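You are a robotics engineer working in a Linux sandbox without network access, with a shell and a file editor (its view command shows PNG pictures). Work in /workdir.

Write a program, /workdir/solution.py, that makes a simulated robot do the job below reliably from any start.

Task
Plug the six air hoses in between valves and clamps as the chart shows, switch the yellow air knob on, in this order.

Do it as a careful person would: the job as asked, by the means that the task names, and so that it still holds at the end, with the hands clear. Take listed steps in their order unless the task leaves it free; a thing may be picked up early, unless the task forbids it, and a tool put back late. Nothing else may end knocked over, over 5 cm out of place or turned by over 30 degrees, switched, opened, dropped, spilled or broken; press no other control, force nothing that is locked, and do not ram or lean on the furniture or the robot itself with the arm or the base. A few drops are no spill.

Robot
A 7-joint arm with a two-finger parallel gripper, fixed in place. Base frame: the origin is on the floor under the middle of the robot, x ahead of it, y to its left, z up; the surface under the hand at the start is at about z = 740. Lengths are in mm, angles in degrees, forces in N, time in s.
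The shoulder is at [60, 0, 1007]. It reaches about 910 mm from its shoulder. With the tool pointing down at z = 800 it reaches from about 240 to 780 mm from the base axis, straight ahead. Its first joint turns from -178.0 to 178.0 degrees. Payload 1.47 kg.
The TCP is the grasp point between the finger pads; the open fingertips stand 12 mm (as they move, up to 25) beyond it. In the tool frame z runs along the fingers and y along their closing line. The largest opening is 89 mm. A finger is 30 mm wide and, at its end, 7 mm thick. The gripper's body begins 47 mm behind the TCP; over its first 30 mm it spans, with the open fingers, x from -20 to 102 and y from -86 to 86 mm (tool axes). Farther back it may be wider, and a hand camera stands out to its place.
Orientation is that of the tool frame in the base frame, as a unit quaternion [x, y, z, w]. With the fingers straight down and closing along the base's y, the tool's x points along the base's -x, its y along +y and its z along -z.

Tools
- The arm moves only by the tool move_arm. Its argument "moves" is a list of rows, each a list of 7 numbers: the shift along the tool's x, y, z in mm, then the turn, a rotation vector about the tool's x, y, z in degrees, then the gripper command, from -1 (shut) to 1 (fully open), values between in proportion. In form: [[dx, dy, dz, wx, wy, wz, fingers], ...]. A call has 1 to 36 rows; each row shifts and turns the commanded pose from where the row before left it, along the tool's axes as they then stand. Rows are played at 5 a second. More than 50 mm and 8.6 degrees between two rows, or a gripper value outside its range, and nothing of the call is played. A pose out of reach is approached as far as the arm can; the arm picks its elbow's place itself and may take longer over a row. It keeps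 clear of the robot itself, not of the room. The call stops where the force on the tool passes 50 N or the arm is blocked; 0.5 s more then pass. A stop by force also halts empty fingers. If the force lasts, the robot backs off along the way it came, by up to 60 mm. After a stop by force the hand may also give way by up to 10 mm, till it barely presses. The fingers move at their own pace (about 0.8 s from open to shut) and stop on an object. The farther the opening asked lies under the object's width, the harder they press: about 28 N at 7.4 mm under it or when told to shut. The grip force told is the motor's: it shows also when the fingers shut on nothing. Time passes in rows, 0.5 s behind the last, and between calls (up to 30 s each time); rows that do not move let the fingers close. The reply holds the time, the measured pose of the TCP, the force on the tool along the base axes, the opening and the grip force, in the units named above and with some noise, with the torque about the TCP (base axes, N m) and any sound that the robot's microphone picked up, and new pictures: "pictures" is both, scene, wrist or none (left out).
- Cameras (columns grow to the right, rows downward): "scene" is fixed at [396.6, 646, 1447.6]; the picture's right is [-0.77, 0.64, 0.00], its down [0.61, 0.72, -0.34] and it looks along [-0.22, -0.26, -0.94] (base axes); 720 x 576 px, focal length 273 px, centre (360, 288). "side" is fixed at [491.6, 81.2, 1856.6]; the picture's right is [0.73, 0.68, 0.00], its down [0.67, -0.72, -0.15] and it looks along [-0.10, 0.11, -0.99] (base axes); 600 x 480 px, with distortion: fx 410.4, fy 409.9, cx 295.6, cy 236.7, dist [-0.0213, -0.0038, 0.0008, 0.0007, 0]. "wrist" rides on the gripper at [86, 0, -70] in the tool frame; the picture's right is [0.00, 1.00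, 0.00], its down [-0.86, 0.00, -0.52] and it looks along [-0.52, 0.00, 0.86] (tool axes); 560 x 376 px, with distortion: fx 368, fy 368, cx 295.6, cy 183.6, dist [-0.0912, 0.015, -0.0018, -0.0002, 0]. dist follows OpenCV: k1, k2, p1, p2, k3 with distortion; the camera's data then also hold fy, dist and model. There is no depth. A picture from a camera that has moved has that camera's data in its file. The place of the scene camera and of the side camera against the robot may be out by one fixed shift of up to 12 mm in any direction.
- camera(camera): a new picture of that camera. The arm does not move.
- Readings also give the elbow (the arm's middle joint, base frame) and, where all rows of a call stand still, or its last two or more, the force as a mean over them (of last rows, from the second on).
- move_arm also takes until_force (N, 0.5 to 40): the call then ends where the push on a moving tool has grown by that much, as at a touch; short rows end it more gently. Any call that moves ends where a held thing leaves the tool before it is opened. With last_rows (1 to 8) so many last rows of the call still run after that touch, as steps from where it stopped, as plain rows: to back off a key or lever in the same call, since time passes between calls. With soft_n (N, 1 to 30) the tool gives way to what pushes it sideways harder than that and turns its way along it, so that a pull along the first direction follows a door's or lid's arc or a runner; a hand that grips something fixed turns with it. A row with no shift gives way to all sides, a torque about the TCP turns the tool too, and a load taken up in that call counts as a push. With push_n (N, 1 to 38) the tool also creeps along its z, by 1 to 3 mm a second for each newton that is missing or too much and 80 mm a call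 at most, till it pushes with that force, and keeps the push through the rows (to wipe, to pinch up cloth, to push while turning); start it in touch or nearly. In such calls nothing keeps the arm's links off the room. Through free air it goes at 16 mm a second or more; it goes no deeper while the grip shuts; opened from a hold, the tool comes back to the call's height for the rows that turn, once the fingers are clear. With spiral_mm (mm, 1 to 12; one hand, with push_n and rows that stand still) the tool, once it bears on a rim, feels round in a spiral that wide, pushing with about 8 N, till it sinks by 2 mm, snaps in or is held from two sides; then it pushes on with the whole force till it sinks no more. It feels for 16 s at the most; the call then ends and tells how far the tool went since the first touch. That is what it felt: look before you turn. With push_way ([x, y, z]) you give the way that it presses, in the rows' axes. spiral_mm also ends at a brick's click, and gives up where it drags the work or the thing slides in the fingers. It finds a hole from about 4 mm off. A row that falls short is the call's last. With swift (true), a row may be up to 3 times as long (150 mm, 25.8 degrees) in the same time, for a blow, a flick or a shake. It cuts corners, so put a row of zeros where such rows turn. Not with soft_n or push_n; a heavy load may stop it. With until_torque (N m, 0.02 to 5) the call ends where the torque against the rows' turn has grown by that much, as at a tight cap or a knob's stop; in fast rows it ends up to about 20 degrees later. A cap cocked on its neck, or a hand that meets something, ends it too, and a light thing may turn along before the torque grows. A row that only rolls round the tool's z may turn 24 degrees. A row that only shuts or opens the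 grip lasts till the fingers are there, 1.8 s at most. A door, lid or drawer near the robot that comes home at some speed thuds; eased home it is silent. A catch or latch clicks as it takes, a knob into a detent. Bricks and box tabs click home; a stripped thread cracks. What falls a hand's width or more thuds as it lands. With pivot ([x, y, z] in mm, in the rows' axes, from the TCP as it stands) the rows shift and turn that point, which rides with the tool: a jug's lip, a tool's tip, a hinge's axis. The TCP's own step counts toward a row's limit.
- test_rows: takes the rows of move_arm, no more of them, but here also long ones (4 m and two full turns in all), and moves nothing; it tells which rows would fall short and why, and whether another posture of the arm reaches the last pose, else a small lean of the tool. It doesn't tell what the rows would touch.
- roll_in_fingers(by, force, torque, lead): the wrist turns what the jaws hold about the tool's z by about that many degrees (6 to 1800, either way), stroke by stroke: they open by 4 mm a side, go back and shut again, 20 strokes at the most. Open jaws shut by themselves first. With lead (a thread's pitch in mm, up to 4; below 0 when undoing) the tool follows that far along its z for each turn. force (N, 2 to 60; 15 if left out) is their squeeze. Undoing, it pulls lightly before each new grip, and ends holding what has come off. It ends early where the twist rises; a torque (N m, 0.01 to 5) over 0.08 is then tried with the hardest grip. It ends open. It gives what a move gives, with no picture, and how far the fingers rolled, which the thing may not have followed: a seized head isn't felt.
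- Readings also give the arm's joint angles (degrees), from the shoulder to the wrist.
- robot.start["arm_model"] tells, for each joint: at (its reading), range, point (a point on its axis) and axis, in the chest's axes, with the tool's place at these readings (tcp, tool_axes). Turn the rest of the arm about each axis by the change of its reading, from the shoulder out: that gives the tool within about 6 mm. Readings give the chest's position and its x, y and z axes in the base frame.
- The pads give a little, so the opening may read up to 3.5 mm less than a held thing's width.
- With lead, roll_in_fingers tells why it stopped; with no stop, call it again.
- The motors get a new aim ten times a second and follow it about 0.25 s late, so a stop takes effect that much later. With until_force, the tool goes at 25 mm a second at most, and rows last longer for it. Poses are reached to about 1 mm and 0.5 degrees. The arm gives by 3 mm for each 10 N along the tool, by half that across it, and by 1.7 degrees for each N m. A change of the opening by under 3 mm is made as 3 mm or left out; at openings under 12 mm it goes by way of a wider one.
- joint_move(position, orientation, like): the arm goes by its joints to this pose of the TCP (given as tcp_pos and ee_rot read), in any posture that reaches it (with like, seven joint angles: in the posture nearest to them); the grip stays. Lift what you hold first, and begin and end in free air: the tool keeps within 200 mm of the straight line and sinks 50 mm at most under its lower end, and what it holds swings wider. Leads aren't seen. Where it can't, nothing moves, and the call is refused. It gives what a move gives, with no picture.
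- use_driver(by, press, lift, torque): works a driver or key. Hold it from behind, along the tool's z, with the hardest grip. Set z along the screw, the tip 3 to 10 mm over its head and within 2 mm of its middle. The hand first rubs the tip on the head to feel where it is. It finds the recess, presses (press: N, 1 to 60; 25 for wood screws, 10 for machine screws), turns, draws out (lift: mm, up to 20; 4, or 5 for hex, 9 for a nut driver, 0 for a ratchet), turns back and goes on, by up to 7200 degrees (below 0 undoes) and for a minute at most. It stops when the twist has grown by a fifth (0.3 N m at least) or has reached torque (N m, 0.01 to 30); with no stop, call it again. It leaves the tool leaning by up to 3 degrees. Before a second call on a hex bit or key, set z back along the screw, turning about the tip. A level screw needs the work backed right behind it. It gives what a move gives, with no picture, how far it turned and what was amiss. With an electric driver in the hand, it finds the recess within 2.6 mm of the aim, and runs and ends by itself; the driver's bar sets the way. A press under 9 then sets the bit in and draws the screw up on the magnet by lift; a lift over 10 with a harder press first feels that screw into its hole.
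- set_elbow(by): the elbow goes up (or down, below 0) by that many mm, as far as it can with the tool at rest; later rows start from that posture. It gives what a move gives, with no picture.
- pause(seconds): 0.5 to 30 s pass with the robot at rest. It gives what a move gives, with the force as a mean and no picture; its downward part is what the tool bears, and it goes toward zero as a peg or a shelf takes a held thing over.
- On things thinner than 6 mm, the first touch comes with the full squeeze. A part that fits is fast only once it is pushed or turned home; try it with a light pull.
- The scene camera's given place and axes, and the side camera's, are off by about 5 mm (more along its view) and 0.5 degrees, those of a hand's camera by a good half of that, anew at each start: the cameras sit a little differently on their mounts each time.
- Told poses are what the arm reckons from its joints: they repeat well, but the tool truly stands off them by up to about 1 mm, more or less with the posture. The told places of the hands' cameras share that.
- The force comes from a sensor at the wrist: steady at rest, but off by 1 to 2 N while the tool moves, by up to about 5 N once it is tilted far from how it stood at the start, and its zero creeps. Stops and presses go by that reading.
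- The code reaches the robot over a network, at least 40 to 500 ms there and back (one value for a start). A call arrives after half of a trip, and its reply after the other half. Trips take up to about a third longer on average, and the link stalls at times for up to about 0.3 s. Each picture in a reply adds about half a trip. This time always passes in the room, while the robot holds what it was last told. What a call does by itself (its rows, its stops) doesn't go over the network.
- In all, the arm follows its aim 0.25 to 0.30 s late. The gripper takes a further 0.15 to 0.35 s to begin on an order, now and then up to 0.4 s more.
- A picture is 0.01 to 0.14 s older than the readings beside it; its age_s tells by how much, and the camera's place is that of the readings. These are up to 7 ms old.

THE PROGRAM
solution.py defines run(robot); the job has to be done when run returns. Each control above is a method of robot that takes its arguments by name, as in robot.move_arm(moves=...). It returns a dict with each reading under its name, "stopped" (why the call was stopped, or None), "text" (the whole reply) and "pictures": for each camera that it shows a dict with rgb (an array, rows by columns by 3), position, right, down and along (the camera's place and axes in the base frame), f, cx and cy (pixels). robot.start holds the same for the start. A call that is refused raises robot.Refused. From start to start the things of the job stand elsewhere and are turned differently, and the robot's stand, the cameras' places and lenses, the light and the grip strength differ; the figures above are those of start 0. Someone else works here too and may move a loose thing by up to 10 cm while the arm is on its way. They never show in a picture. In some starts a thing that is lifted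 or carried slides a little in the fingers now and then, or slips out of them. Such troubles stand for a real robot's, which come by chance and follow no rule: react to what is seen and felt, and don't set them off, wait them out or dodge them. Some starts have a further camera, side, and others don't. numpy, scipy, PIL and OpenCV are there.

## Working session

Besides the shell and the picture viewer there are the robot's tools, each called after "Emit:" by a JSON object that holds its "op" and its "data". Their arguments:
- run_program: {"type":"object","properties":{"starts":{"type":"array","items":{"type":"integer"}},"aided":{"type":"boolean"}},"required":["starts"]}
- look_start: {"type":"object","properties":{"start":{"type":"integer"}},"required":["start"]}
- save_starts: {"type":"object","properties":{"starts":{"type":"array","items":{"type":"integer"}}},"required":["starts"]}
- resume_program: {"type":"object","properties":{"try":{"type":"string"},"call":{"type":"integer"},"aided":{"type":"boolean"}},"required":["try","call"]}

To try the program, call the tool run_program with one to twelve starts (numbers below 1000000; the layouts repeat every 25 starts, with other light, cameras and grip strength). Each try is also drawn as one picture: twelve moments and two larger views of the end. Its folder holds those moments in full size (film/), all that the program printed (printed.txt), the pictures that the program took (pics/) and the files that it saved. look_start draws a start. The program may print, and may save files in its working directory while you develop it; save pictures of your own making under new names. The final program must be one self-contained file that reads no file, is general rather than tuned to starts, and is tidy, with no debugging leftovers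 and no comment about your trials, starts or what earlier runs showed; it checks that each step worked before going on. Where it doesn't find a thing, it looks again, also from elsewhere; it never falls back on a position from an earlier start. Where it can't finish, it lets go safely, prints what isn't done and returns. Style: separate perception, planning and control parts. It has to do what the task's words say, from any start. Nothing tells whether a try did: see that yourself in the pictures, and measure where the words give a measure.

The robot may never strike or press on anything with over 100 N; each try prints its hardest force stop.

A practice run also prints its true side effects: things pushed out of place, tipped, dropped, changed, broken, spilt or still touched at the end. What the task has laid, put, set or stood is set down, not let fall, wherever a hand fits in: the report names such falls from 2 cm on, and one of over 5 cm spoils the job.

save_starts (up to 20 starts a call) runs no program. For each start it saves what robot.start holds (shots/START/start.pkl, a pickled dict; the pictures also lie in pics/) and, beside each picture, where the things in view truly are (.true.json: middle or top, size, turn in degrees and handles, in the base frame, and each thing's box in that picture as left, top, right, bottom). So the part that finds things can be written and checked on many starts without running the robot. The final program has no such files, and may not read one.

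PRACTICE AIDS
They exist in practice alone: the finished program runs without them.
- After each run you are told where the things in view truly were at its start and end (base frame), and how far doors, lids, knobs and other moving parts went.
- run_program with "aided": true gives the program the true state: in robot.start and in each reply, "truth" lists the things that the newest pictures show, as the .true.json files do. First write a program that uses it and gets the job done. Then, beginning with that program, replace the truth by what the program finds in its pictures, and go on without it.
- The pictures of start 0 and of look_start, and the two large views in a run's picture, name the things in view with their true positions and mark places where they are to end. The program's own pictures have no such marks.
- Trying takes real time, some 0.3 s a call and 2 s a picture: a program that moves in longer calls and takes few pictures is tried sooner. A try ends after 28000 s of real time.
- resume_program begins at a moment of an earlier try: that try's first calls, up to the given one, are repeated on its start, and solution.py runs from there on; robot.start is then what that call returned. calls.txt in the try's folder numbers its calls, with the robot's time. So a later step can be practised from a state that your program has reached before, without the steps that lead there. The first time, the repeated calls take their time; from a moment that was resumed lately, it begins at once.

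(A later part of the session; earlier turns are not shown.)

```bash
cd /workdir; cat src/e_plans.py
```

```text
def grip_for(slant, depth):
    """A plug as it lies in the fingers, slanting towards the camera's side.

    One corner of the fingertips reaches past the plug's axis by the depth; the other stays behind
    the collar's face, so that it clears the port.
    """
    s, c = np.sin(np.radians(slant)), np.cos(np.radians(slant))
    axis, under = np.array([s, 0, c]), np.array([-c, 0, s])
    corner = np.array([-15.0, 0, fingertip_z(PLUG_WIDTH)])
    return Plug(corner - depth * under - (3.5 - 30 * s) * axis, axis)


BENCH_GRIP = grip_for(36, 6.5)
FIRM_GRIP = grip_for(36, 11)
LOOSE_END_GRIPS = [(0.0, FIRM_GRIP), (4.0, grip_for(30, 11)), (4.0, grip_for(42, 11)),
                   (15.0, BENCH_GRIP)]
OPENING = 28.0
TWIST = 7.0
LIFT = 330.0
HEADINGS = range(0, 360, 15)


def holding_pose(grip, plug, forward):
    """The tool's pose that has a plug in this grip, with the fingers leaning forward past it."""
    def axes(axis, beyond):
        beyond = unit(beyond - (beyond @ axis) * axis)
        return np.column_stack([axis, beyond, np.cross(axis, beyond)])

    R = axes(plug.axis, forward) @ axes(grip.axis, np.array([-1.0, 0, 0])).T
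    return Pose(plug.centre - R @ grip.centre, R)


def backed_off(pose, by=70.0):
    return pose.shifted(-by * pose.R[:, 2])


def finger_room(pose, opening, beads):
    """How far the open fingers keep from the beads on their way down to a pose."""
    points = np.stack([pose.raised(height).to_local(beads[:, :3]) for height in (0, 6)])
    return (box_distance(points, finger_boxes(opening)) - beads[:, 3]).min()


def tangle_cost(hose):
    """How badly a hose may catch on others when it is lifted by its first plug.

    It comes free best when it lies on top nearest to its bend, and the crossed leg trails.
    """
    if not hose.crossed:
        return 0.0
    middle = len(hose.line) // 2
    above = min(hose.crossed, key=lambda crossing: abs(crossing[0] - middle))[1]
    if all(clearly > 0 for _, clearly in hose.crossed):
        return 5.0
    held_leg = np.mean([place for place, _ in hose.crossed]) < middle
    return 20.0 + 200.0 * (above < 0) + 100.0 * held_leg


@dataclass
class Take:
    """A way to take a hose and lift it."""
    hose: Hose
    pose: Pose
    opening: float
    width: float
    from_bench: bool = True
    top: Pose = None
    posture: np.ndarray = None

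    def lead_in(self, room):
        hover = backed_off(self.pose, 50).raised(15 * self.from_bench)
        return [room.above(hover.raised(30)), hover]


def plan_lift(room, take, near):
    """Add to a take where it lifts the hose, and the posture; returns its cost and last posture."""
    if not np.isfinite(room.brushing([take.pose.raised(3)], take.opening)[0]):
        return None
    u, v, _ = room.panel.to_local((take.hose.line[0] + take.hose.line.mean(axis=0)) / 2)
    heights = [LIFT] if take.from_bench else [LIFT + 170, LIFT + 80, LIFT]
    for height, inward in itertools.product(heights, (0, 60, 120)):
        over = room.place(max(u, -90), v, take.pose.p[2] + height)
        take.top = Pose(over - inward * heading(bearing(over)), take.pose.R)
        found = best_posture(room, take.lead_in(room) + [take.pose, take.pose.raised(80), take.top],
                             near)
        if found:
            take.posture = found[1]
            return found[0] + 0.1 * inward, found[2]
    return None


def plan_pick(room, ends, beads, near):
    """The best of some (cost, hose) to take by its first plug in the grip for plugging; or None."""
    options = []
    for cost, hose in ends:
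        take = Take(hose, holding_pose(BENCH_GRIP, hose.plugs[0], -UP), OPENING, PLUG_WIDTH)
        if (hose.untwisted and tangle_cost(hose) < 10 and finger_room(take.pose, OPENING, beads) > 1
                and (lift := plan_lift(room, take, near))):
            options.append((cost + lift[0] + tangle_cost(hose), take))
    return min(options, key=lambda option: option[0])[1] if options else None


def pinch_pose(spot, towards, lean, bench):
    """Fingers round a spot, just over the bench, leaning this way with the camera on top."""
    s, c = np.sin(np.radians(lean)), np.cos(np.radians(lean))
    x, z = c * towards + s * UP, s * towards - c * UP
    height = spot[2] - bench - 1
    inward = min(15.0, height / (2 * s + 1e-6))
    held = [inward - 15, 0, fingertip_z(PLUG_WIDTH) - (height - inward * s) / c]
    R = np.column_stack([x, np.cross(z, x), z])
    return Pose(spot - R @ held, R)


def pinch_options(room, hose, beads):
    """Ways to take a hose by its first plug or leg: (cost, take, the plug if the leg were stiff)."""
    plug, bench = hose.plugs[0], room.panel.p[2] + BENCH_Z
    spots = [(0.0, plug.at(-8), plug, PLUG_WIDTH)]
    for k in (3, 5, 7, 10, 13, 17):
        along = unit(hose.line[k - 1] - hose.line[k + 1])
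        ahead = PLUG_TIP + k * HOSE_LENGTH / (len(hose.line) - 1)
        spots.append((25.0 + k, hose.line[k], Plug(hose.line[k] + ahead * along, along),
                      2 * HOSE_RADIUS))
    options = []
    for (cost, spot, stiff, width), skew, sense, lean in itertools.product(
            spots, (0, -20, 20, -35, 35), (1, -1), (0, 20, 35)):
        take = Take(hose, pinch_pose(spot, turn(UP, skew) @ stiff.axis * sense, lean, bench),
                    width + 11 + 0.45 * abs(skew), width)
        if (lean or not skew) and finger_room(take.pose, take.opening, beads) > 1:
            options.append((cost + 0.6 * abs(skew) + 0.2 * lean, take, stiff))
    return options


def stray_options(room, plug):
    """Ways to pinch a plug that lies or stands anyhow, or its hose: (cost, take, plug)."""
    hose, options = Hose((plug,), plug.at(np.linspace(-PLUG_TIP, -50, 5))), []
    leans = [(0, 0)] + list(itertools.product((20, 35, 50), HEADINGS[::2]))
    for (cost, station, width), (lean, angle), flip, aside in itertools.product(
            ((0, -9, PLUG_WIDTH), (25, -32, 2 * HOSE_RADIUS)), leans, (1, -1), (-9, 0, 9)):
        z = room.way(angle, lean)
        y = flip * unit(np.cross(z, plug.axis))
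        R = np.column_stack([np.cross(y, z), y, z])
        pose = Pose(plug.at(station) - R @ [aside, 0, fingertip_z(width) - 6], R)
        if abs(z @ plug.axis) < 0.87 and abs(y[2]) < 0.4:
            options.append((cost + 0.3 * lean + abs(aside), Take(hose, pose, width + 12, width, False)))
    return [(cost + brushed, take, plug) for cost, take in options if np.isfinite(
        brushed := room.brushing([take.pose.raised(1.5), backed_off(take.pose, 30)], take.opening).max())]


# How a hose comes to lie when it is lowered by a plug: along that plug, and towards the other leg.
LAID_HOSE = along_line(np.array([[25.0, 0], [-100, 0], [-160, 10], [-185, 45], [-160, 80],
                                 [-100, 95], [25, 115]]), np.arange(0, 6.01, 0.1))


def laying_places(room, hose, half, others):
    """Where to lay a hose's first plug so that it is easy to pick: (cost, plug), best first."""
    places = []
    for u, v, off in itertools.product(range(-100, 151, 25), range(225, 551, 25),
                                       (0, 20, -20, 40, -40, 60, -60, 80, -80)):
        centre = room.place(u, half * v, LYING_Z)
        angle = bearing(centre - SHOULDER) + off
        line = centre + LAID_HOSE @ [heading(angle), heading(angle + 90 * hose.side)]
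        local = room.panel.to_local(line)
        if (local[:, 0].min() < BENCH_FRONT + 10 or local[-1, 0] < BENCH_FRONT + 60
                or room.open_distance(line + 40 * UP).min() < 30):
            continue
        apart = distance(line[:, None], others[:, :3]).min(axis=1, initial=100.0)
        if apart[:7].min() > 26:
            cost = (1.5 * np.sum(apart < 15) + 25 * (apart[-3:].min() < 30) + 0.15 * abs(off)
                    + 0.1 * abs(distance(centre[:2], SHOULDER[:2]) - 520))
            places.append((cost, Plug(centre, heading(angle))))
    return sorted(places, key=lambda place: place[0])


def plan_laying(room, take, stiff, places, near):
    """Where the hand sets down the plug of a take: (cost, pose, posture) or None."""
    lowest = take.pose.to_world(hand_points(take.width, 200)[0])[:, 2].min()
    low = take.pose.raised(room.panel.p[2] + BENCH_Z + 1 - lowest)
    for cost, plug in places[:200:4]:
        swing = turn(UP, bearing(plug.axis) - bearing(stiff.axis))
        down = low.turned(swing, stiff.centre).shifted((plug.centre - stiff.centre) * [1, 1, 0])
        pick = holding_pose(BENCH_GRIP, plug, -UP)
        if reach_cost(down.raised(LIFT)) + reach_cost(pick) < 70 and np.isfinite(
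                room.brushing([down.raised(3), pick.raised(3)], OPENING).sum()):
            found = best_posture(room, [down.raised(LIFT), down], near)
            if found and best_posture(room, [pick, pick.raised(LIFT)], near):
                return cost + found[0], down, found[1]
    return None


def plan_fetch(room, options, beads, half, near):
    """The best of some (cost, take, plug) to lay a hose on a half of the bench where it can be picked.

    Returns the take, and the pose and posture for laying it down; or None.
    """
    plans, places = [], {}
    for cost, take, stiff in sorted(options, key=lambda option: option[0]):
        if plans and (len(plans) > 3 or cost > min(plan[0] for plan in plans) - 30):
            break
        lift = plan_lift(room, take, near)
        if lift is None:
            continue
        if id(take.hose) not in places:
            own = bench_beads([take.hose], take.hose.plugs)
            others = beads[distance(beads[:, None], own).min(axis=1) > 0.1]
            places[id(take.hose)] = laying_places(room, take.hose, half, others)
        laying = plan_laying(room, take, stiff, places[id(take.hose)], lift[1])
        if laying:
            plans.append((cost + lift[0] + laying[0], take, *laying[1:]))
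    return min(plans, key=lambda plan: plan[0])[1:] if plans else None


def bench_beads(hoses, plugs):
    return np.vstack([np.empty((0, 4))] + [hose_beads(hose.line) for hose in hoses]
                     + [plug_beads(plug) for plug in plugs])


def twist_cost(bend, towards):
    """The cost of a hose that is made to bend one way from a plug but has to go another."""
    return 0.3 * np.maximum(np.abs(wrapped(bearing(bend) - bearing(towards))) - 45, 0)


def approach_costs(room, poses, beads=()):
    """For each pose at a plug, the cost of getting there and away again."""
    costs = room.brushing([pose.raised(2) for pose in poses], OPENING, beads)
    for k in np.nonzero(np.isfinite(costs))[0]:
        way = [backed_off(poses[k], 35)] + [backed_off(poses[k]).raised(z) for z in (0, 60, 120)]
        costs[k] += room.brushing(way, OPENING, beads).max() / 2 + reach_cost(poses[k]) / 2
    return costs


def seating_options(room, grip, port, first=None):
    """Ways to put a plug into a port, given the hose's first port if that is in: (cost, pose)."""
    plug = room.seated_plug(port)
    own = arch_beads(room.seated_plug(first), plug)[:-9] if first else ()
    poses = [holding_pose(grip, plug, room.way(angle)) for angle in HEADINGS]
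    twisted = sum(room.brushing([pose.turned(turn(UP, angle), plug.centre).raised(2)
                                 for pose in poses], PLUG_WIDTH) for angle in (TWIST, -TWIST))
    return [(cost, pose) for cost, other, pose in zip(approach_costs(room, poses, own), twisted, poses)
            if np.isfinite(cost + other)]


def second_plug_options(room, plug, first, port, grip, seatings, step=1):
    """Ways to bring a hose's loose plug to its port: (cost, pose to take, pose to seat)."""
    start, goal = room.seated_plug(first), room.seated_plug(port)
    own = arch_beads(start, plug)[:-9]
    poses = [holding_pose(grip, plug, heading(angle)[:2] @ across(plug.axis))
             for angle in HEADINGS[::step]]
    bend = unit(np.cross(np.cross(plug.axis, start.centre - plug.centre), plug.axis))
    return [(cost + extra + 0.1 * np.linalg.norm(take.turn_to(seat))
             + twist_cost(seat.R @ (bend @ take.R), start.centre - goal.centre), take, seat)
            for cost, take in zip(approach_costs(room, poses, own), poses) if np.isfinite(cost)
            for extra, seat in seatings]


def crossing_cost(room, start, goal):
    """The cost of moving a plug straight across the arches of other hoses."""
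    path = segment_points(start[:2], goal[:2], 20)[:, None]
    return sum(30 * ramp(distance(path, beads[:, :2]).min(), 30, 5) for beads in room.arches.values())


def landing_options(room, first, port):
    """Where the loose plug may stand once the first is in: (cost of the rest, place)."""
    start, goal = room.seated_plug(first).centre, room.seated_plug(port).centre
    seatings, options = seating_options(room, FIRM_GRIP, port, first), []
    for angle, reach in itertools.product(HEADINGS, (60, 78)):
        u, v, _ = room.panel.to_local(start + reach * room.way(angle))
        floor = 750.0 if box_distance(np.array([u, v, 745.0]), PANEL_PARTS[:1]) < 0 else BENCH_Z
        plug = Plug(room.place(u, v, floor + PLUG_TIP), -UP)
        space = box_distance(np.array([u, v, 775.0]), [b for b in PANEL_PARTS if b[5] > 760])
        if space > 15 and u > BENCH_FRONT + 40:
            rest = [option[0] for option in
                    second_plug_options(room, plug, first, port, FIRM_GRIP, seatings, 2)]
            options += [(min(rest) + crossing_cost(room, plug.centre, goal) + 1.5 * max(45 - space, 0)
                         + 0.1 * distance(plug.centre, goal), plug.centre)] if rest else []
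    return options


@dataclass
class Placing:
    """A way to put in a hose's first plug, and where its other plug comes to stand."""
    cost: float
    port: tuple
    seat: Pose
    landing: np.ndarray
    hang: np.ndarray
    posture: np.ndarray = None

    def way_in(self, grip):
        """Poses from high over the panel, by setting the other plug down, to over the port."""
        aside = (self.landing - self.hang - grip.to_world(self.seat).centre) * [1, 1, 0]
        over = self.seat.shifted(aside)
        return [over.raised(360), over.raised(90), self.seat.raised(50)]


def plan_placings(room, ports, near):
    """The best placing for each side (1 or -1) on which the hose may lie when it is picked."""
    options = {1: [], -1: []}
    for first, other in (ports, ports[::-1]):
        start, goal = room.seated_plug(first).centre, room.seated_plug(other).centre
        landings = landing_options(room, first, other)
        for (cost, seat), side in itertools.product(seating_options(room, BENCH_GRIP, first), options):
            hang = -67.0 * side * seat.R[:, 1] + 22 * unit(seat.R[:, 2] * [1, 1, 0])
            options[side] += [
                Placing(cost + rest + twist_cost(hang, goal - start)
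                        + 0.6 * distance(place[:2], (start + hang)[:2]), first, seat, place, hang)
                for rest, place in landings if distance(place[:2], (start + hang)[:2]) < 22]
    best = {}
    for side, placings in options.items():
        for placing in sorted(placings, key=lambda placing: placing.cost)[:40]:
            out = backed_off(placing.seat)
            if found := best_posture(room, placing.way_in(BENCH_GRIP)
                                     + [placing.seat, out, room.above(out)], near):
                best[side], placing.posture = placing, found[1]
                break
    return best


def plan_transfer(room, take, seat, first):
    """Poses that carry a hose's second plug round other hoses to over its port, and their cost."""
    over, anchor = seat.raised(55), room.seated_plug(first).centre
    lifted = take.raised(max(over.p[2] - take.p[2], 20))
    sideways = across(unit(over.p - lifted.p))[0]
    options = []
    for out, up in itertools.product((0, 40, -40, 80, -80), (0, 60)):
        path = [lifted, lifted.towards(over, 0.5).shifted(out * sideways + up * UP), over]
        stretch = max(distance(path[1].p, anchor) - 230, 0)
        options.append((room.brushing(densified(path, 25), PLUG_WIDTH).max() + 0.1 * abs(out)
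                        + 0.15 * up + stretch, path))
    return min(options, key=lambda option: option[0])


def plan_second_plug(room, plug, first, port, near):
    """How to bring the loose plug to its port: (grip, take, transfer, seat, posture) or None."""
    options = [(extra + cost, grip, take, seat) for extra, grip in LOOSE_END_GRIPS
               for cost, take, seat in second_plug_options(
                   room, plug, first, port, grip, seating_options(room, grip, port, first))]
    plans = []
    for cost, grip, take, seat in sorted(options, key=lambda option: option[0])[:150]:
        detour, transfer = plan_transfer(room, take, seat, first)
        hover, out = backed_off(take), backed_off(seat)
        found = np.isfinite(detour) and best_posture(
            room, [room.above(hover), hover, take, *transfer, seat, out, room.above(out)], near)
        if found:
            plans.append((cost + detour + found[0] / 2, grip, take, transfer, seat, found[1]))
        if len(plans) > 7:
            break
    return min(plans, key=lambda plan: plan[0])[1:] if plans else None


def plan_shifting(room, plug, first, port, near):
    """How to stand a loose plug that is hard to take at a better place: (take, pose) or None."""
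    places = sorted((option for option in landing_options(room, first, port)
                     if distance(option[1], plug.centre) > 20),
                    key=lambda option: option[0] + 0.7 * distance(option[1], plug.centre))
    for _, take, _ in sorted(stray_options(room, plug), key=lambda option: option[0])[:40]:
        for _, place in places[:4]:
            down = take.pose.shifted(place - plug.centre)
            path = [take.pose, take.pose.raised(60), down.raised(60), down, room.above(down)]
            found = (np.isfinite(room.brushing([down.raised(3)], take.opening)[0])
                     and best_posture(room, take.lead_in(room) + path, near))
            if found:
                take.top, take.posture = path[1], found[1]
                return take, down
    return None


def plan_knob(room, angle, near):
    """Poses that hold the knob's handle and turn it from an angle to on: (poses, posture) or None."""
    top, options = room.panel.to_world(KNOB), []
    for flip, lean in itertools.product((0, 180), (0, 15, -15, 30, -30)):
        upright = pinch_pose(top - 7 * UP, room.way(angle + flip), 0, top[2] - 15)
        hold = upright.turned(turn(upright.R[:, 1], lean), top - 7 * UP)
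        poses = [hold.turned(turn(UP, part), top) for part in np.linspace(0, 98 - angle, 8)]
        ends = [room.above(pose.raised(40)) for pose in (poses[0], poses[-1])]
        brushed = room.brushing([pose.raised(z) for pose in poses for z in (25, 80)], OPENING).max()
        found = best_posture(room, [ends[0], *poses, ends[1]], near)
        if found:
            options.append((brushed + 0.3 * abs(lean) + found[0], poses, found[1]))
    return min(options, key=lambda option: option[0])[1:] if options else None
```

```bash
cd /workdir; cat src/f_control.py src/g_job.py
```

```text
# =================================================================================================
# Control
# =================================================================================================


class Setback(Exception):
    """A step did not work."""


class Refusal(Setback):
    """The arm cannot get to a posture from where it is."""


class Arm:
    """Moves the hand, keeps the latest readings and takes the wrist camera's pictures."""

    def __init__(self, robot):
        self.robot = robot
        self.mount, self.white, self.panel = np.zeros(6), np.ones(3), None
        self.note(robot.start)
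        self.opening, self.tare = self.gap, self.force

    def note(self, reply):
        self.reply = reply
        self.pose = Pose(np.array(reply["tcp_pos"], float),
                         Rotation.from_quat(reply["ee_rot"]).as_matrix())
        self.joints = np.array(reply["joint angles"], float)
        self.force = np.array(reply["contact_force"], float)
        self.gap = float(reply["finger_gap"])

    @property
    def holding(self):
        return self.opening == 0 and self.gap > 2

    def rows(self, poses, step, spin):
        path = densified([self.pose] + poses, step, spin)
        grip = float(np.clip(2 * self.opening / FULL_GAP - 1, -1, 1))
        return [[*a.to_local(b.p).tolist(), *(a.turn_to(b) @ a.R).tolist(), grip]
                for a, b in zip(path, path[1:])] or [[0.0] * 6 + [grip]]

    def play(self, poses, step=40.0, spin=8.0, **options):
        """Move through poses; tell whether the arm was stopped on the way."""
        rows = self.rows(poses, step, spin)
        for first in range(0, len(rows), 36):
            self.note(self.robot.move_arm(moves=rows[first:first + 36], **options))
            if self.reply["stopped"]:
                return True
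        return False

    def go(self, *poses, step=40.0, spin=8.0, opening=None):
        """Move through poses, which nothing should hinder."""
        self.opening = self.opening if opening is None else opening
        if self.play(list(poses), step, spin):
            raise Setback(f"the arm was stopped: {self.reply['stopped']}")
        missed = np.linalg.norm(self.pose.turn_to(poses[-1]))
        if distance(self.pose.p, poses[-1].p) > 10 or missed > 4:
            raise Setback("the arm fell short")

    def feel(self, pose, force, step=2.0):
        """Move towards a pose till the tool meets a force; tell whether it did."""
        return self.play([pose], step, until_force=force)

    def set_fingers(self, opening):
        self.opening = opening
        self.play([])

    def swing(self, posture, splits=3):
        """Go to a posture by the joints, in parts where the whole is too much."""
        origins, axes = link_frames(posture)
        if not (splits and swings_wide(self.joints, posture)):
            try:
                self.note(self.robot.joint_move(
                    position=origins[6].tolist(), like=posture.tolist(),
                    orientation=Rotation.from_matrix(axes[6]).as_quat().tolist()))
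            except self.robot.Refused as refusal:
                if not splits:
                    raise Refusal(f"a joint move was refused: {refusal}") from refusal
            else:
                if self.reply["stopped"]:
                    raise Setback(f"the arm was stopped: {self.reply['stopped']}")
                return
        self.swing((self.joints + posture) / 2, splits - 1)
        self.swing(posture, splits - 1)

    def travel_to(self, room, posture, held=None):
        route = (plan_route(room, self.joints, posture, held)
                 or plan_route(room, self.joints, posture))
        if route is None:
            raise Refusal("no way through open air")
        for via in route:
            self.swing(via)

    def shut_on(self, width):
        """Shut the fingers, and check that they hold something this wide."""
        self.set_fingers(0.0)
        if not width - 3.6 < self.gap < width + 3:
            raise Setback(f"the fingers shut to {self.gap:.0f} mm instead of {width:.0f} mm")

    def reach_round(self, pose):
        """Bring the open fingers round something, gently."""
        if distance(self.pose.p, pose.p) > 35:
            self.go(self.pose.towards(pose, 1 - 30 / distance(self.pose.p, pose.p)), step=15)
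        self.feel(pose, 4, step=4)
        if distance(self.pose.p, pose.p) > 4:
            raise Setback("the fingers met something")

    def settle_on_bench(self, pose):
        """Lower the fingers round something till they almost touch the bench; tell how far off it is."""
        self.go(pose.raised(14))
        self.feel(pose.raised(-4), 3)
        height = self.pose.p[2] - pose.p[2]
        if height > 2.5:
            raise Setback("the fingers came down on something")
        self.go(pose.raised(height + 1.2))
        return height + 1.0

    def enter_port(self, seat):
        """Lower the held plug's tip into a port, feeling along for the hole."""
        forward = unit(seat.R[:, 2] * [1, 1, 0])
        for along, aside in ((0, 0), (2.5, 0), (-2.5, 0), (5, 0), (-5, 0), (0, 2.5), (0, -2.5)):
            aim = seat.shifted(along * forward + aside * seat.R[:, 1])
            self.go(aim.raised(20), step=15)
            self.tare = self.force
            self.feel(aim.raised(6), 9)
            if self.pose.p[2] - aim.p[2] < 10.5:
                return
            self.go(self.pose.raised(7))
        raise Setback("the plug did not find its port")

    def bear(self, push, R, about=None):
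        """Step towards pushing straight down with a force, and twist to and fro about a point."""
        force = self.force - self.tare
        aim = Pose(self.pose.p + 0.3 * force * [1, 1, 0] - min(0.6 * (push - force[2]), 5) * UP, R)
        twists = [] if about is None else [TWIST, -TWIST, 0]
        self.play([aim] + [aim.turned(turn(UP, angle), about) for angle in twists], spin=4)
        return "snap" in str(self.reply.get("heard"))

    def push_home(self, R, port):
        """Press the plug ever harder, twisting it so that it does not bind, till it snaps in."""
        steps = [(10, None)] + [(push, about) for push in (16, 19, 22, 25, 28)
                                for about in (None, port)]
        return any(self.bear(push, R, about) for push, about in steps)

    def holds_fast(self, R):
        """Try the held plug with a light pull."""
        height = self.pose.p[2]
        for _ in range(3):
            self.bear(-5, R)
        fast = self.pose.p[2] - height < 4
        self.bear(3, R)
        return fast

    def look(self):
        view = View(self.robot.camera(camera="wrist")["pictures"]["wrist"], self.pose, self.gap)
        view.correct(self.mount, self.white, self.panel)
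        return view


# =================================================================================================
# The job
# =================================================================================================


class Job:
    def __init__(self, robot):
        self.arm = Arm(robot)
        self.overviews = {name: View(picture) for name, picture in robot.start["pictures"].items()}
        self.room = None
        self.last_seen = {}
        self.dropped = False

    def look_from(self, poses):
        """A picture from the easiest of some (penalty, pose), or None if none can be reached."""
        for posture in best_viewpoints(self.room, poses, self.arm.joints)[:3]:
            try:
                self.arm.travel_to(self.room, posture)
            except Refusal:
                continue
            return self.arm.look()
        return None

    def look_down_at(self, u, v, z, reach, rolls):
        room = self.room
        return self.look_from([
            (tilt + 10 * k, looking_pose(room.place(u, v, z), room.way(0, tilt), reach,
                                         room.way(roll)))
            for k, roll in enumerate(rolls) for tilt in (0, 10, 20, 30)])

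    def find_panel(self):
        """Find the panel, and learn from it how the wrist camera is set."""
        cameras = [view.eye.p for name, view in self.overviews.items() if name != "wrist"]
        guesses = sorted(map(guess_panel, self.overviews.values()), key=lambda guess: -guess[0])
        sweep = [panel_frame(*(500 * heading(angle)), angle) for angle in (0, 45, -45)]
        for guess in [frame for _, frame in guesses] + sweep:
            room = self.room = Room(guess, cameras)
            views = [self.look_down_at(20, 0, 790, 380, (-60, 60, -120, 120))]
            if views[0] is None:
                continue
            guess = guess_panel(views[0])[1]
            if len(find_rings(views[0], guess)) < 6:
                continue
            room.panel = fit_panel(views, guess)[0]
            self.arm.white = plate_white(views[0], room.panel)
            for side in (1, -1):
                views.append(self.look_from([
                    (abs(angle - 90) / 3, looking_pose(room.place(10, 0, 790), room.way(
                        -side * angle, 25), 250, room.way(-side * angle)))
                    for angle in (45, 60, 75, 90)]))
            room.panel, self.arm.mount = fit_panel([view for view in views if view], room.panel)
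            self.arm.panel = room.panel
            return
        raise Setback("the panel was not found")

    def find_chart(self):
        room = self.room
        for v, reach in ((130, 430), (40, 480), (220, 480), (130, 370)):
            view = self.look_from([
                (0, looking_pose(room.place(250, v, 880), room.way(0, tilt), reach, sense * UP))
                for sense in (1, -1) for tilt in (45, 55)])
            if view and (chart := read_chart(view, room.panel)):
                return chart
        raise Setback("the chart could not be read")

    def half_of(self, colour):
        """On which side of the panel (1 or -1 along v) the hoses of a colour belong."""
        def tint(side):
            area = level_grid(self.room.panel, np.arange(-200.0, 150, 3),
                              side * np.arange(210.0, 480, 3), LYING_Z)
            return sum(view.sample(view.maps[colour], area).sum()
                       for view in self.overviews.values())

        return max((1, -1), key=tint)

    def survey_bench(self, colour, expected):
        """Look for the hoses of a colour beside the panel; returns them and all plugs seen."""
        half, best = self.half_of(colour), ([], [])
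        spots = [(u, half * v) for u, v in ((0, 275), (-40, 380), (-130, 290), (130, 290),
                                            (0, 190), (0, 470), (0, -275))]
        for k, (u, v) in enumerate(self.last_seen.get(colour, []) + spots):
            view = self.look_down_at(u, v, LYING_Z, 460, -np.sign(v) * np.array([90, 70, 110]))
            found = find_hoses(view, colour, self.room.panel) if view else best
            if (len(found[0]), len(found[1])) > (len(best[0]), len(best[1])):
                best, self.last_seen[colour] = found, [(u, v)]
            if len(best[0]) >= (expected if k < 3 else 1):
                break
        return best

    def remember(self, colour, points):
        """Aim the next look for a colour's hoses at these points, clear of the fingers."""
        local = self.room.panel.to_local(points)
        u, v, _ = (local.min(axis=0) + local.max(axis=0)) / 2
        self.last_seen[colour] = [(u, v - 65 * np.sign(v))]

    def find_strays(self, colour):
        """The loose plugs of a colour on and near the panel."""
        room = self.room
        views = [self.look_round(room.place(20, 0, 770), angle, 450) for angle in (-65, 0, 65)]
        return find_loose_plugs([view for view in views if view], colour, room.panel, room.seated,
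                                (BENCH_FRONT, 270, -215, 215, 700, 1000))

    def grasp(self, colour, take):
        """Take hold of a hose and lift it; returns its first plug in the tool's frame."""
        arm, room, plug, pose = self.arm, self.room, take.hose.plugs[0], take.pose
        arm.travel_to(room, take.posture)
        arm.go(take.lead_in(room)[-1], opening=take.opening)
        if take.from_bench and take.width == PLUG_WIDTH:
            seen, fit = fit_plug([arm.look()], colour, plug, room.panel, (0.02, 0.02, 5, 0.01, 1))
            if fit < 0.55 or distance(seen.centre, plug.centre) > 8:
                raise Setback("the hose is not where it was seen")
            swing = turn(UP, bearing(seen.axis) - bearing(plug.axis))
            pose = pose.turned(swing, plug.centre).shifted((seen.centre - plug.centre) * [1, 1, 0])
            plug = seen
        if take.from_bench:
            plug = Plug(plug.centre + arm.settle_on_bench(pose) * UP, plug.axis)
        else:
            arm.reach_round(pose)
        arm.shut_on(take.width)
        held = plug.to_local(arm.pose)
        arm.go(pose.raised(60), take.top, step=22)
        return held

    def set_down(self, pose, opening):
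        arm = self.arm
        arm.go(pose.raised(30), step=22)
        arm.feel(pose.raised(-4), 3, step=3.5)
        arm.set_fingers(opening)
        arm.go(self.room.above(arm.pose.raised(90)))

    def fetch(self, colour, options, hoses, plugs):
        """Lay a hose where it can be picked, by the best of some ways to take it; tell if one did."""
        plan = plan_fetch(self.room, options, bench_beads(hoses, plugs), self.half_of(colour),
                          self.arm.joints)
        if plan:
            take, down, posture = plan
            self.remember(colour, np.vstack([down.p] + [hose.line for hose in hoses]))
            self.arm.travel_to(self.room, posture, self.grasp(colour, take))
            self.set_down(down, take.width + 14)
        return plan is not None

    def choose_take(self, colour, placings, left):
        """A way to pick a hose for plugging, once one has been moved to allow it where need be."""
        room = self.room
        least = min(placing.cost for placing in placings.values())
        for moved in range(5):
            strays = self.find_strays(colour) if self.dropped else []
            self.dropped = False
            hoses, plugs = self.survey_bench(colour, left - bool(strays))
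            if not hoses and not strays:
                strays = plugs or self.find_strays(colour)
            if self.fetch(colour, [option for plug in strays[:4] for option in stray_options(room, plug)],
                          hoses, plugs):
                continue
            beads = bench_beads(hoses, plugs)
            ends = [(placings[end.side].cost - least if end.side in placings else 100.0, end)
                    for hose in hoses for end in (hose, hose.reversed())]
            suited = [(cost, end) for cost, end in ends
                      if cost < 15 + 25 * moved and end.side in placings]
            if take := plan_pick(room, suited, beads, self.arm.joints):
                return take
            options = [(cost + extra + tangle_cost(end), take, stiff) for cost, end in ends
                       for extra, take, stiff in pinch_options(room, end, beads)]
            if not self.fetch(colour, options, hoses, plugs):
                raise Setback(f"no {colour} hose can be taken" if hoses else f"no {colour} hose was found")
        raise Setback(f"no {colour} hose came to lie so that it can be picked")

    def seat_plug(self, colour, port, grip, seat):
        """Put the plug that is held over its port into it, and let go."""
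        arm, room = self.arm, self.room
        seen, fit = fit_held_plug(arm.look(), colour, grip, room.panel)
        if fit < 0.5:
            raise Setback("the plug does not lie well in the fingers")
        home, forward = room.seated_plug(port), unit(seat.R[:, 2] * [1, 1, 0])
        seat = holding_pose(seen, home, forward).shifted(1.5 * forward)
        arm.enter_port(seat)
        snapped = arm.push_home(seat.R, home.centre)
        if not snapped:
            arm.bear(0, seat.R)
            arm.set_fingers(OPENING)
            seat = holding_pose(FIRM_GRIP, home, forward)
            arm.reach_round(seat.raised(5))
            arm.shut_on(PLUG_WIDTH)
            arm.push_home(seat.R, home.centre)
        fast = arm.holds_fast(seat.R)
        print(port, snapped, fast, round(fit, 2))
        if not fast:
            raise Setback("the plug did not hold in its port")
        room.seated.add(port)
        arm.set_fingers(OPENING)
        self.withdraw()

    def withdraw(self):
        out = backed_off(self.arm.pose)
        self.arm.go(out, self.room.above(out), step=25)

    def plug_in_first(self, colour, ports, left):
        arm, room = self.arm, self.room
        placings = plan_placings(room, ports, arm.joints)
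        if not placings:
            raise Setback("the ports cannot be reached")
        take = self.choose_take(colour, placings, left)
        placing = placings[take.hose.side]
        grip = pinched(self.grasp(colour, take))
        way = placing.way_in(grip)
        try:
            out = backed_off(placing.seat)
            found = best_posture(room, way + [placing.seat, out, room.above(out)], arm.joints)
            arm.travel_to(room, found[1] if found else placing.posture, grip)
            arm.go(*way[1:], step=18)
            self.seat_plug(colour, placing.port, grip, placing.seat)
        except Setback:
            if arm.holding:
                arm.play([arm.pose.raised(max(way[0].p[2] - arm.pose.p[2], 0))], step=20)
                arm.travel_to(room, plan_lift(room, take, arm.joints)[1], grip)
                self.set_down(take.pose, OPENING)
            raise
        finally:
            if placing.port in room.seated:
                room.loose_end = placing.landing

    def look_round(self, place, angle, reach=410):
        """A picture of a place from about this side of it, or None."""
        room = self.room
        return self.look_from([
            (abs(off) + 0.5 * abs(tilt - 45),
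             looking_pose(place, room.way(angle + off, tilt), reach, room.way(angle + off + roll)))
            for off in (0, 20, -20) for tilt in (45, 30) for roll in (0, 70, -70)])

    def find_loose_end(self, colour, first):
        """The free plug of the hose that is plugged into a port, and the pictures taken of it."""
        room, views = self.room, []
        u, v, _ = room.panel.to_local(room.loose_end)
        inward = bearing(np.array([200 - u, -2 * v]))
        u, v, _ = PORTS[first]
        for off, reach in ((-35, 0), (35, 130), (0, 130), (-80, 170), (80, 170), (-60, 320)):
            view = self.look_round(room.loose_end, inward + off, 410 + max(reach - 200, 0))
            views += [view] if view else []
            zone = (u - reach, u + reach, v - reach, v + reach, 700, 1000)
            if plugs := find_loose_plugs(views, colour, room.panel, room.seated, zone):
                return min(plugs, key=lambda plug: distance(plug.centre, room.loose_end)), views
        raise Setback("the loose plug was not found")

    def shift_loose_end(self, colour, plug, first, port):
        plan = plan_shifting(self.room, plug, first, port, self.arm.joints)
        if plan:
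            take, down = plan
            self.grasp(colour, take)
            self.arm.go(down.raised(60), step=15)
            self.set_down(down, take.opening)
        raise Setback("the loose plug stood where it could not be taken")

    def plug_in_second(self, colour, first, port):
        arm, room = self.arm, self.room
        plug, views = self.find_loose_end(colour, first)
        room.loose_end = plug.centre
        plan = plan_second_plug(room, plug, first, port, arm.joints)
        if plan is None:
            self.shift_loose_end(colour, plug, first, port)
        grip, take, transfer, seat, posture = plan
        arm.travel_to(room, posture)
        arm.go(backed_off(take), opening=OPENING, step=30)
        plug, fit = fit_plug(views + [arm.look()], colour, plug, room.panel)
        if fit < 0.55:
            raise Setback("the loose plug is not where it was seen")
        take = holding_pose(grip, plug, take.R[:, 2])
        arm.reach_round(take)
        arm.shut_on(PLUG_WIDTH)
        grip = pinched(plug.to_local(arm.pose))
        try:
            arm.go(*transfer, step=18, spin=6)
            self.seat_plug(colour, port, grip, seat)
        except Setback:
            if arm.holding:
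                arm.play([arm.pose.raised(25), *transfer[1::-1]], step=18, spin=6)
                self.set_down(take, OPENING)
            raise
        finally:
            if port in room.seated:
                room.loose_end = None
                room.arches[first, port] = arch_beads(room.seated_plug(first), room.seated_plug(port))

    def recover(self):
        """Set down what the hand may hold, let go and get into open air."""
        arm, room = self.arm, self.room
        self.dropped = arm.opening == 0 and room.loose_end is None
        if arm.holding:
            arm.feel(arm.pose.raised(BENCH_Z - arm.pose.p[2]), 3, step=5)
        arm.set_fingers(max(arm.opening, OPENING))
        if room.air_around(arm.joints) < 0:
            out = backed_off(arm.pose, 40)
            arm.play([out], step=20)
            arm.play([room.above(arm.pose)], step=25)

    def persist(self, step, *arguments, tries=6):
        """Try a step till it works; tell whether it did."""
        for _ in range(tries):
            try:
                step(*arguments)
                return True
            except Setback as setback:
                print(f"Setback: {setback}")
                self.recover()
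        return False

    def connect(self, ports):
        room, colour = self.room, ports[0][1]
        if not room.seated.intersection(ports):
            left = len(VALVES) - sum(port[1] == colour for port, _ in room.arches)
            self.plug_in_first(colour, ports, left)
        if not room.seated.issuperset(ports):
            self.plug_in_second(colour, *(ports if ports[0] in room.seated else ports[::-1]))

    def check_plugs(self):
        """Look whether all plugs are still in, and forget those that are not."""
        room = self.room
        views = [self.look_round(room.place(20, 0, 800), angle, 430) for angle in (-50, 50)]
        gone = {port for port in room.seated
                if any(shows_no_plug(view, room.seated_plug(port)) for view in views if view)}
        print("gone", gone)
        room.seated -= gone
        room.arches = {ports: beads for ports, beads in room.arches.items() if not gone & set(ports)}

    def read_knob(self):
        for u, v in ((0, 0), (-30, -30), (30, -30)):
            view = self.look_down_at(KNOB[0] + u, KNOB[1] + v, KNOB[2], 300, (90, 45, 135, 180))
            angle = knob_angle(view, self.room.panel) if view else None
            if angle is not None:
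                return angle
        raise Setback("the knob was not seen")

    def switch_on(self):
        arm, room = self.arm, self.room
        for _ in range(3):
            angle = self.read_knob()
            print("knob", angle)
            if angle > 80:
                return
            plan = plan_knob(room, angle, arm.joints)
            if plan is None:
                raise Setback("the knob cannot be reached")
            poses, posture = plan
            arm.travel_to(room, posture)
            arm.go(poses[0].raised(40), opening=OPENING, step=30)
            arm.reach_round(poses[0])
            arm.shut_on(10.5)
            arm.play(poses[1:], spin=3, until_torque=0.8)
            arm.set_fingers(OPENING)
            arm.go(room.above(arm.pose.raised(40)), step=25)
        raise Setback("the knob did not turn")

    def do(self):
        """Do the job; returns what is left undone."""
        self.find_panel()
        chart, room = self.find_chart(), self.room
        links = sorted(chart.items(), key=lambda link: (abs(CLAMPS[link[1]]), -CLAMPS[link[1]]))
        hoses = [((valve, colour), (clamp, colour))
                 for valve, clamp in links for colour in ("blue", "red")]
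        for _ in range(2):
            for ports in hoses:
                if room.seated.intersection(ports) and not room.seated.issuperset(ports):
                    room.loose_end = room.seated_plug(min(ports, key=room.seated.__contains__)).centre
                if not self.persist(self.connect, ports):
                    return [f"the hose {ports}"]
            self.persist(self.check_plugs)
            if room.seated == set(PORTS):
                return [] if self.persist(self.switch_on, tries=3) else ["the air"]
        return ["hoses"]


def run(robot):
    try:
        undone = Job(robot).do()
    except Setback as setback:
        undone = [str(setback)]
    print("Not done: " + "; ".join(undone) if undone else "Done.")
```

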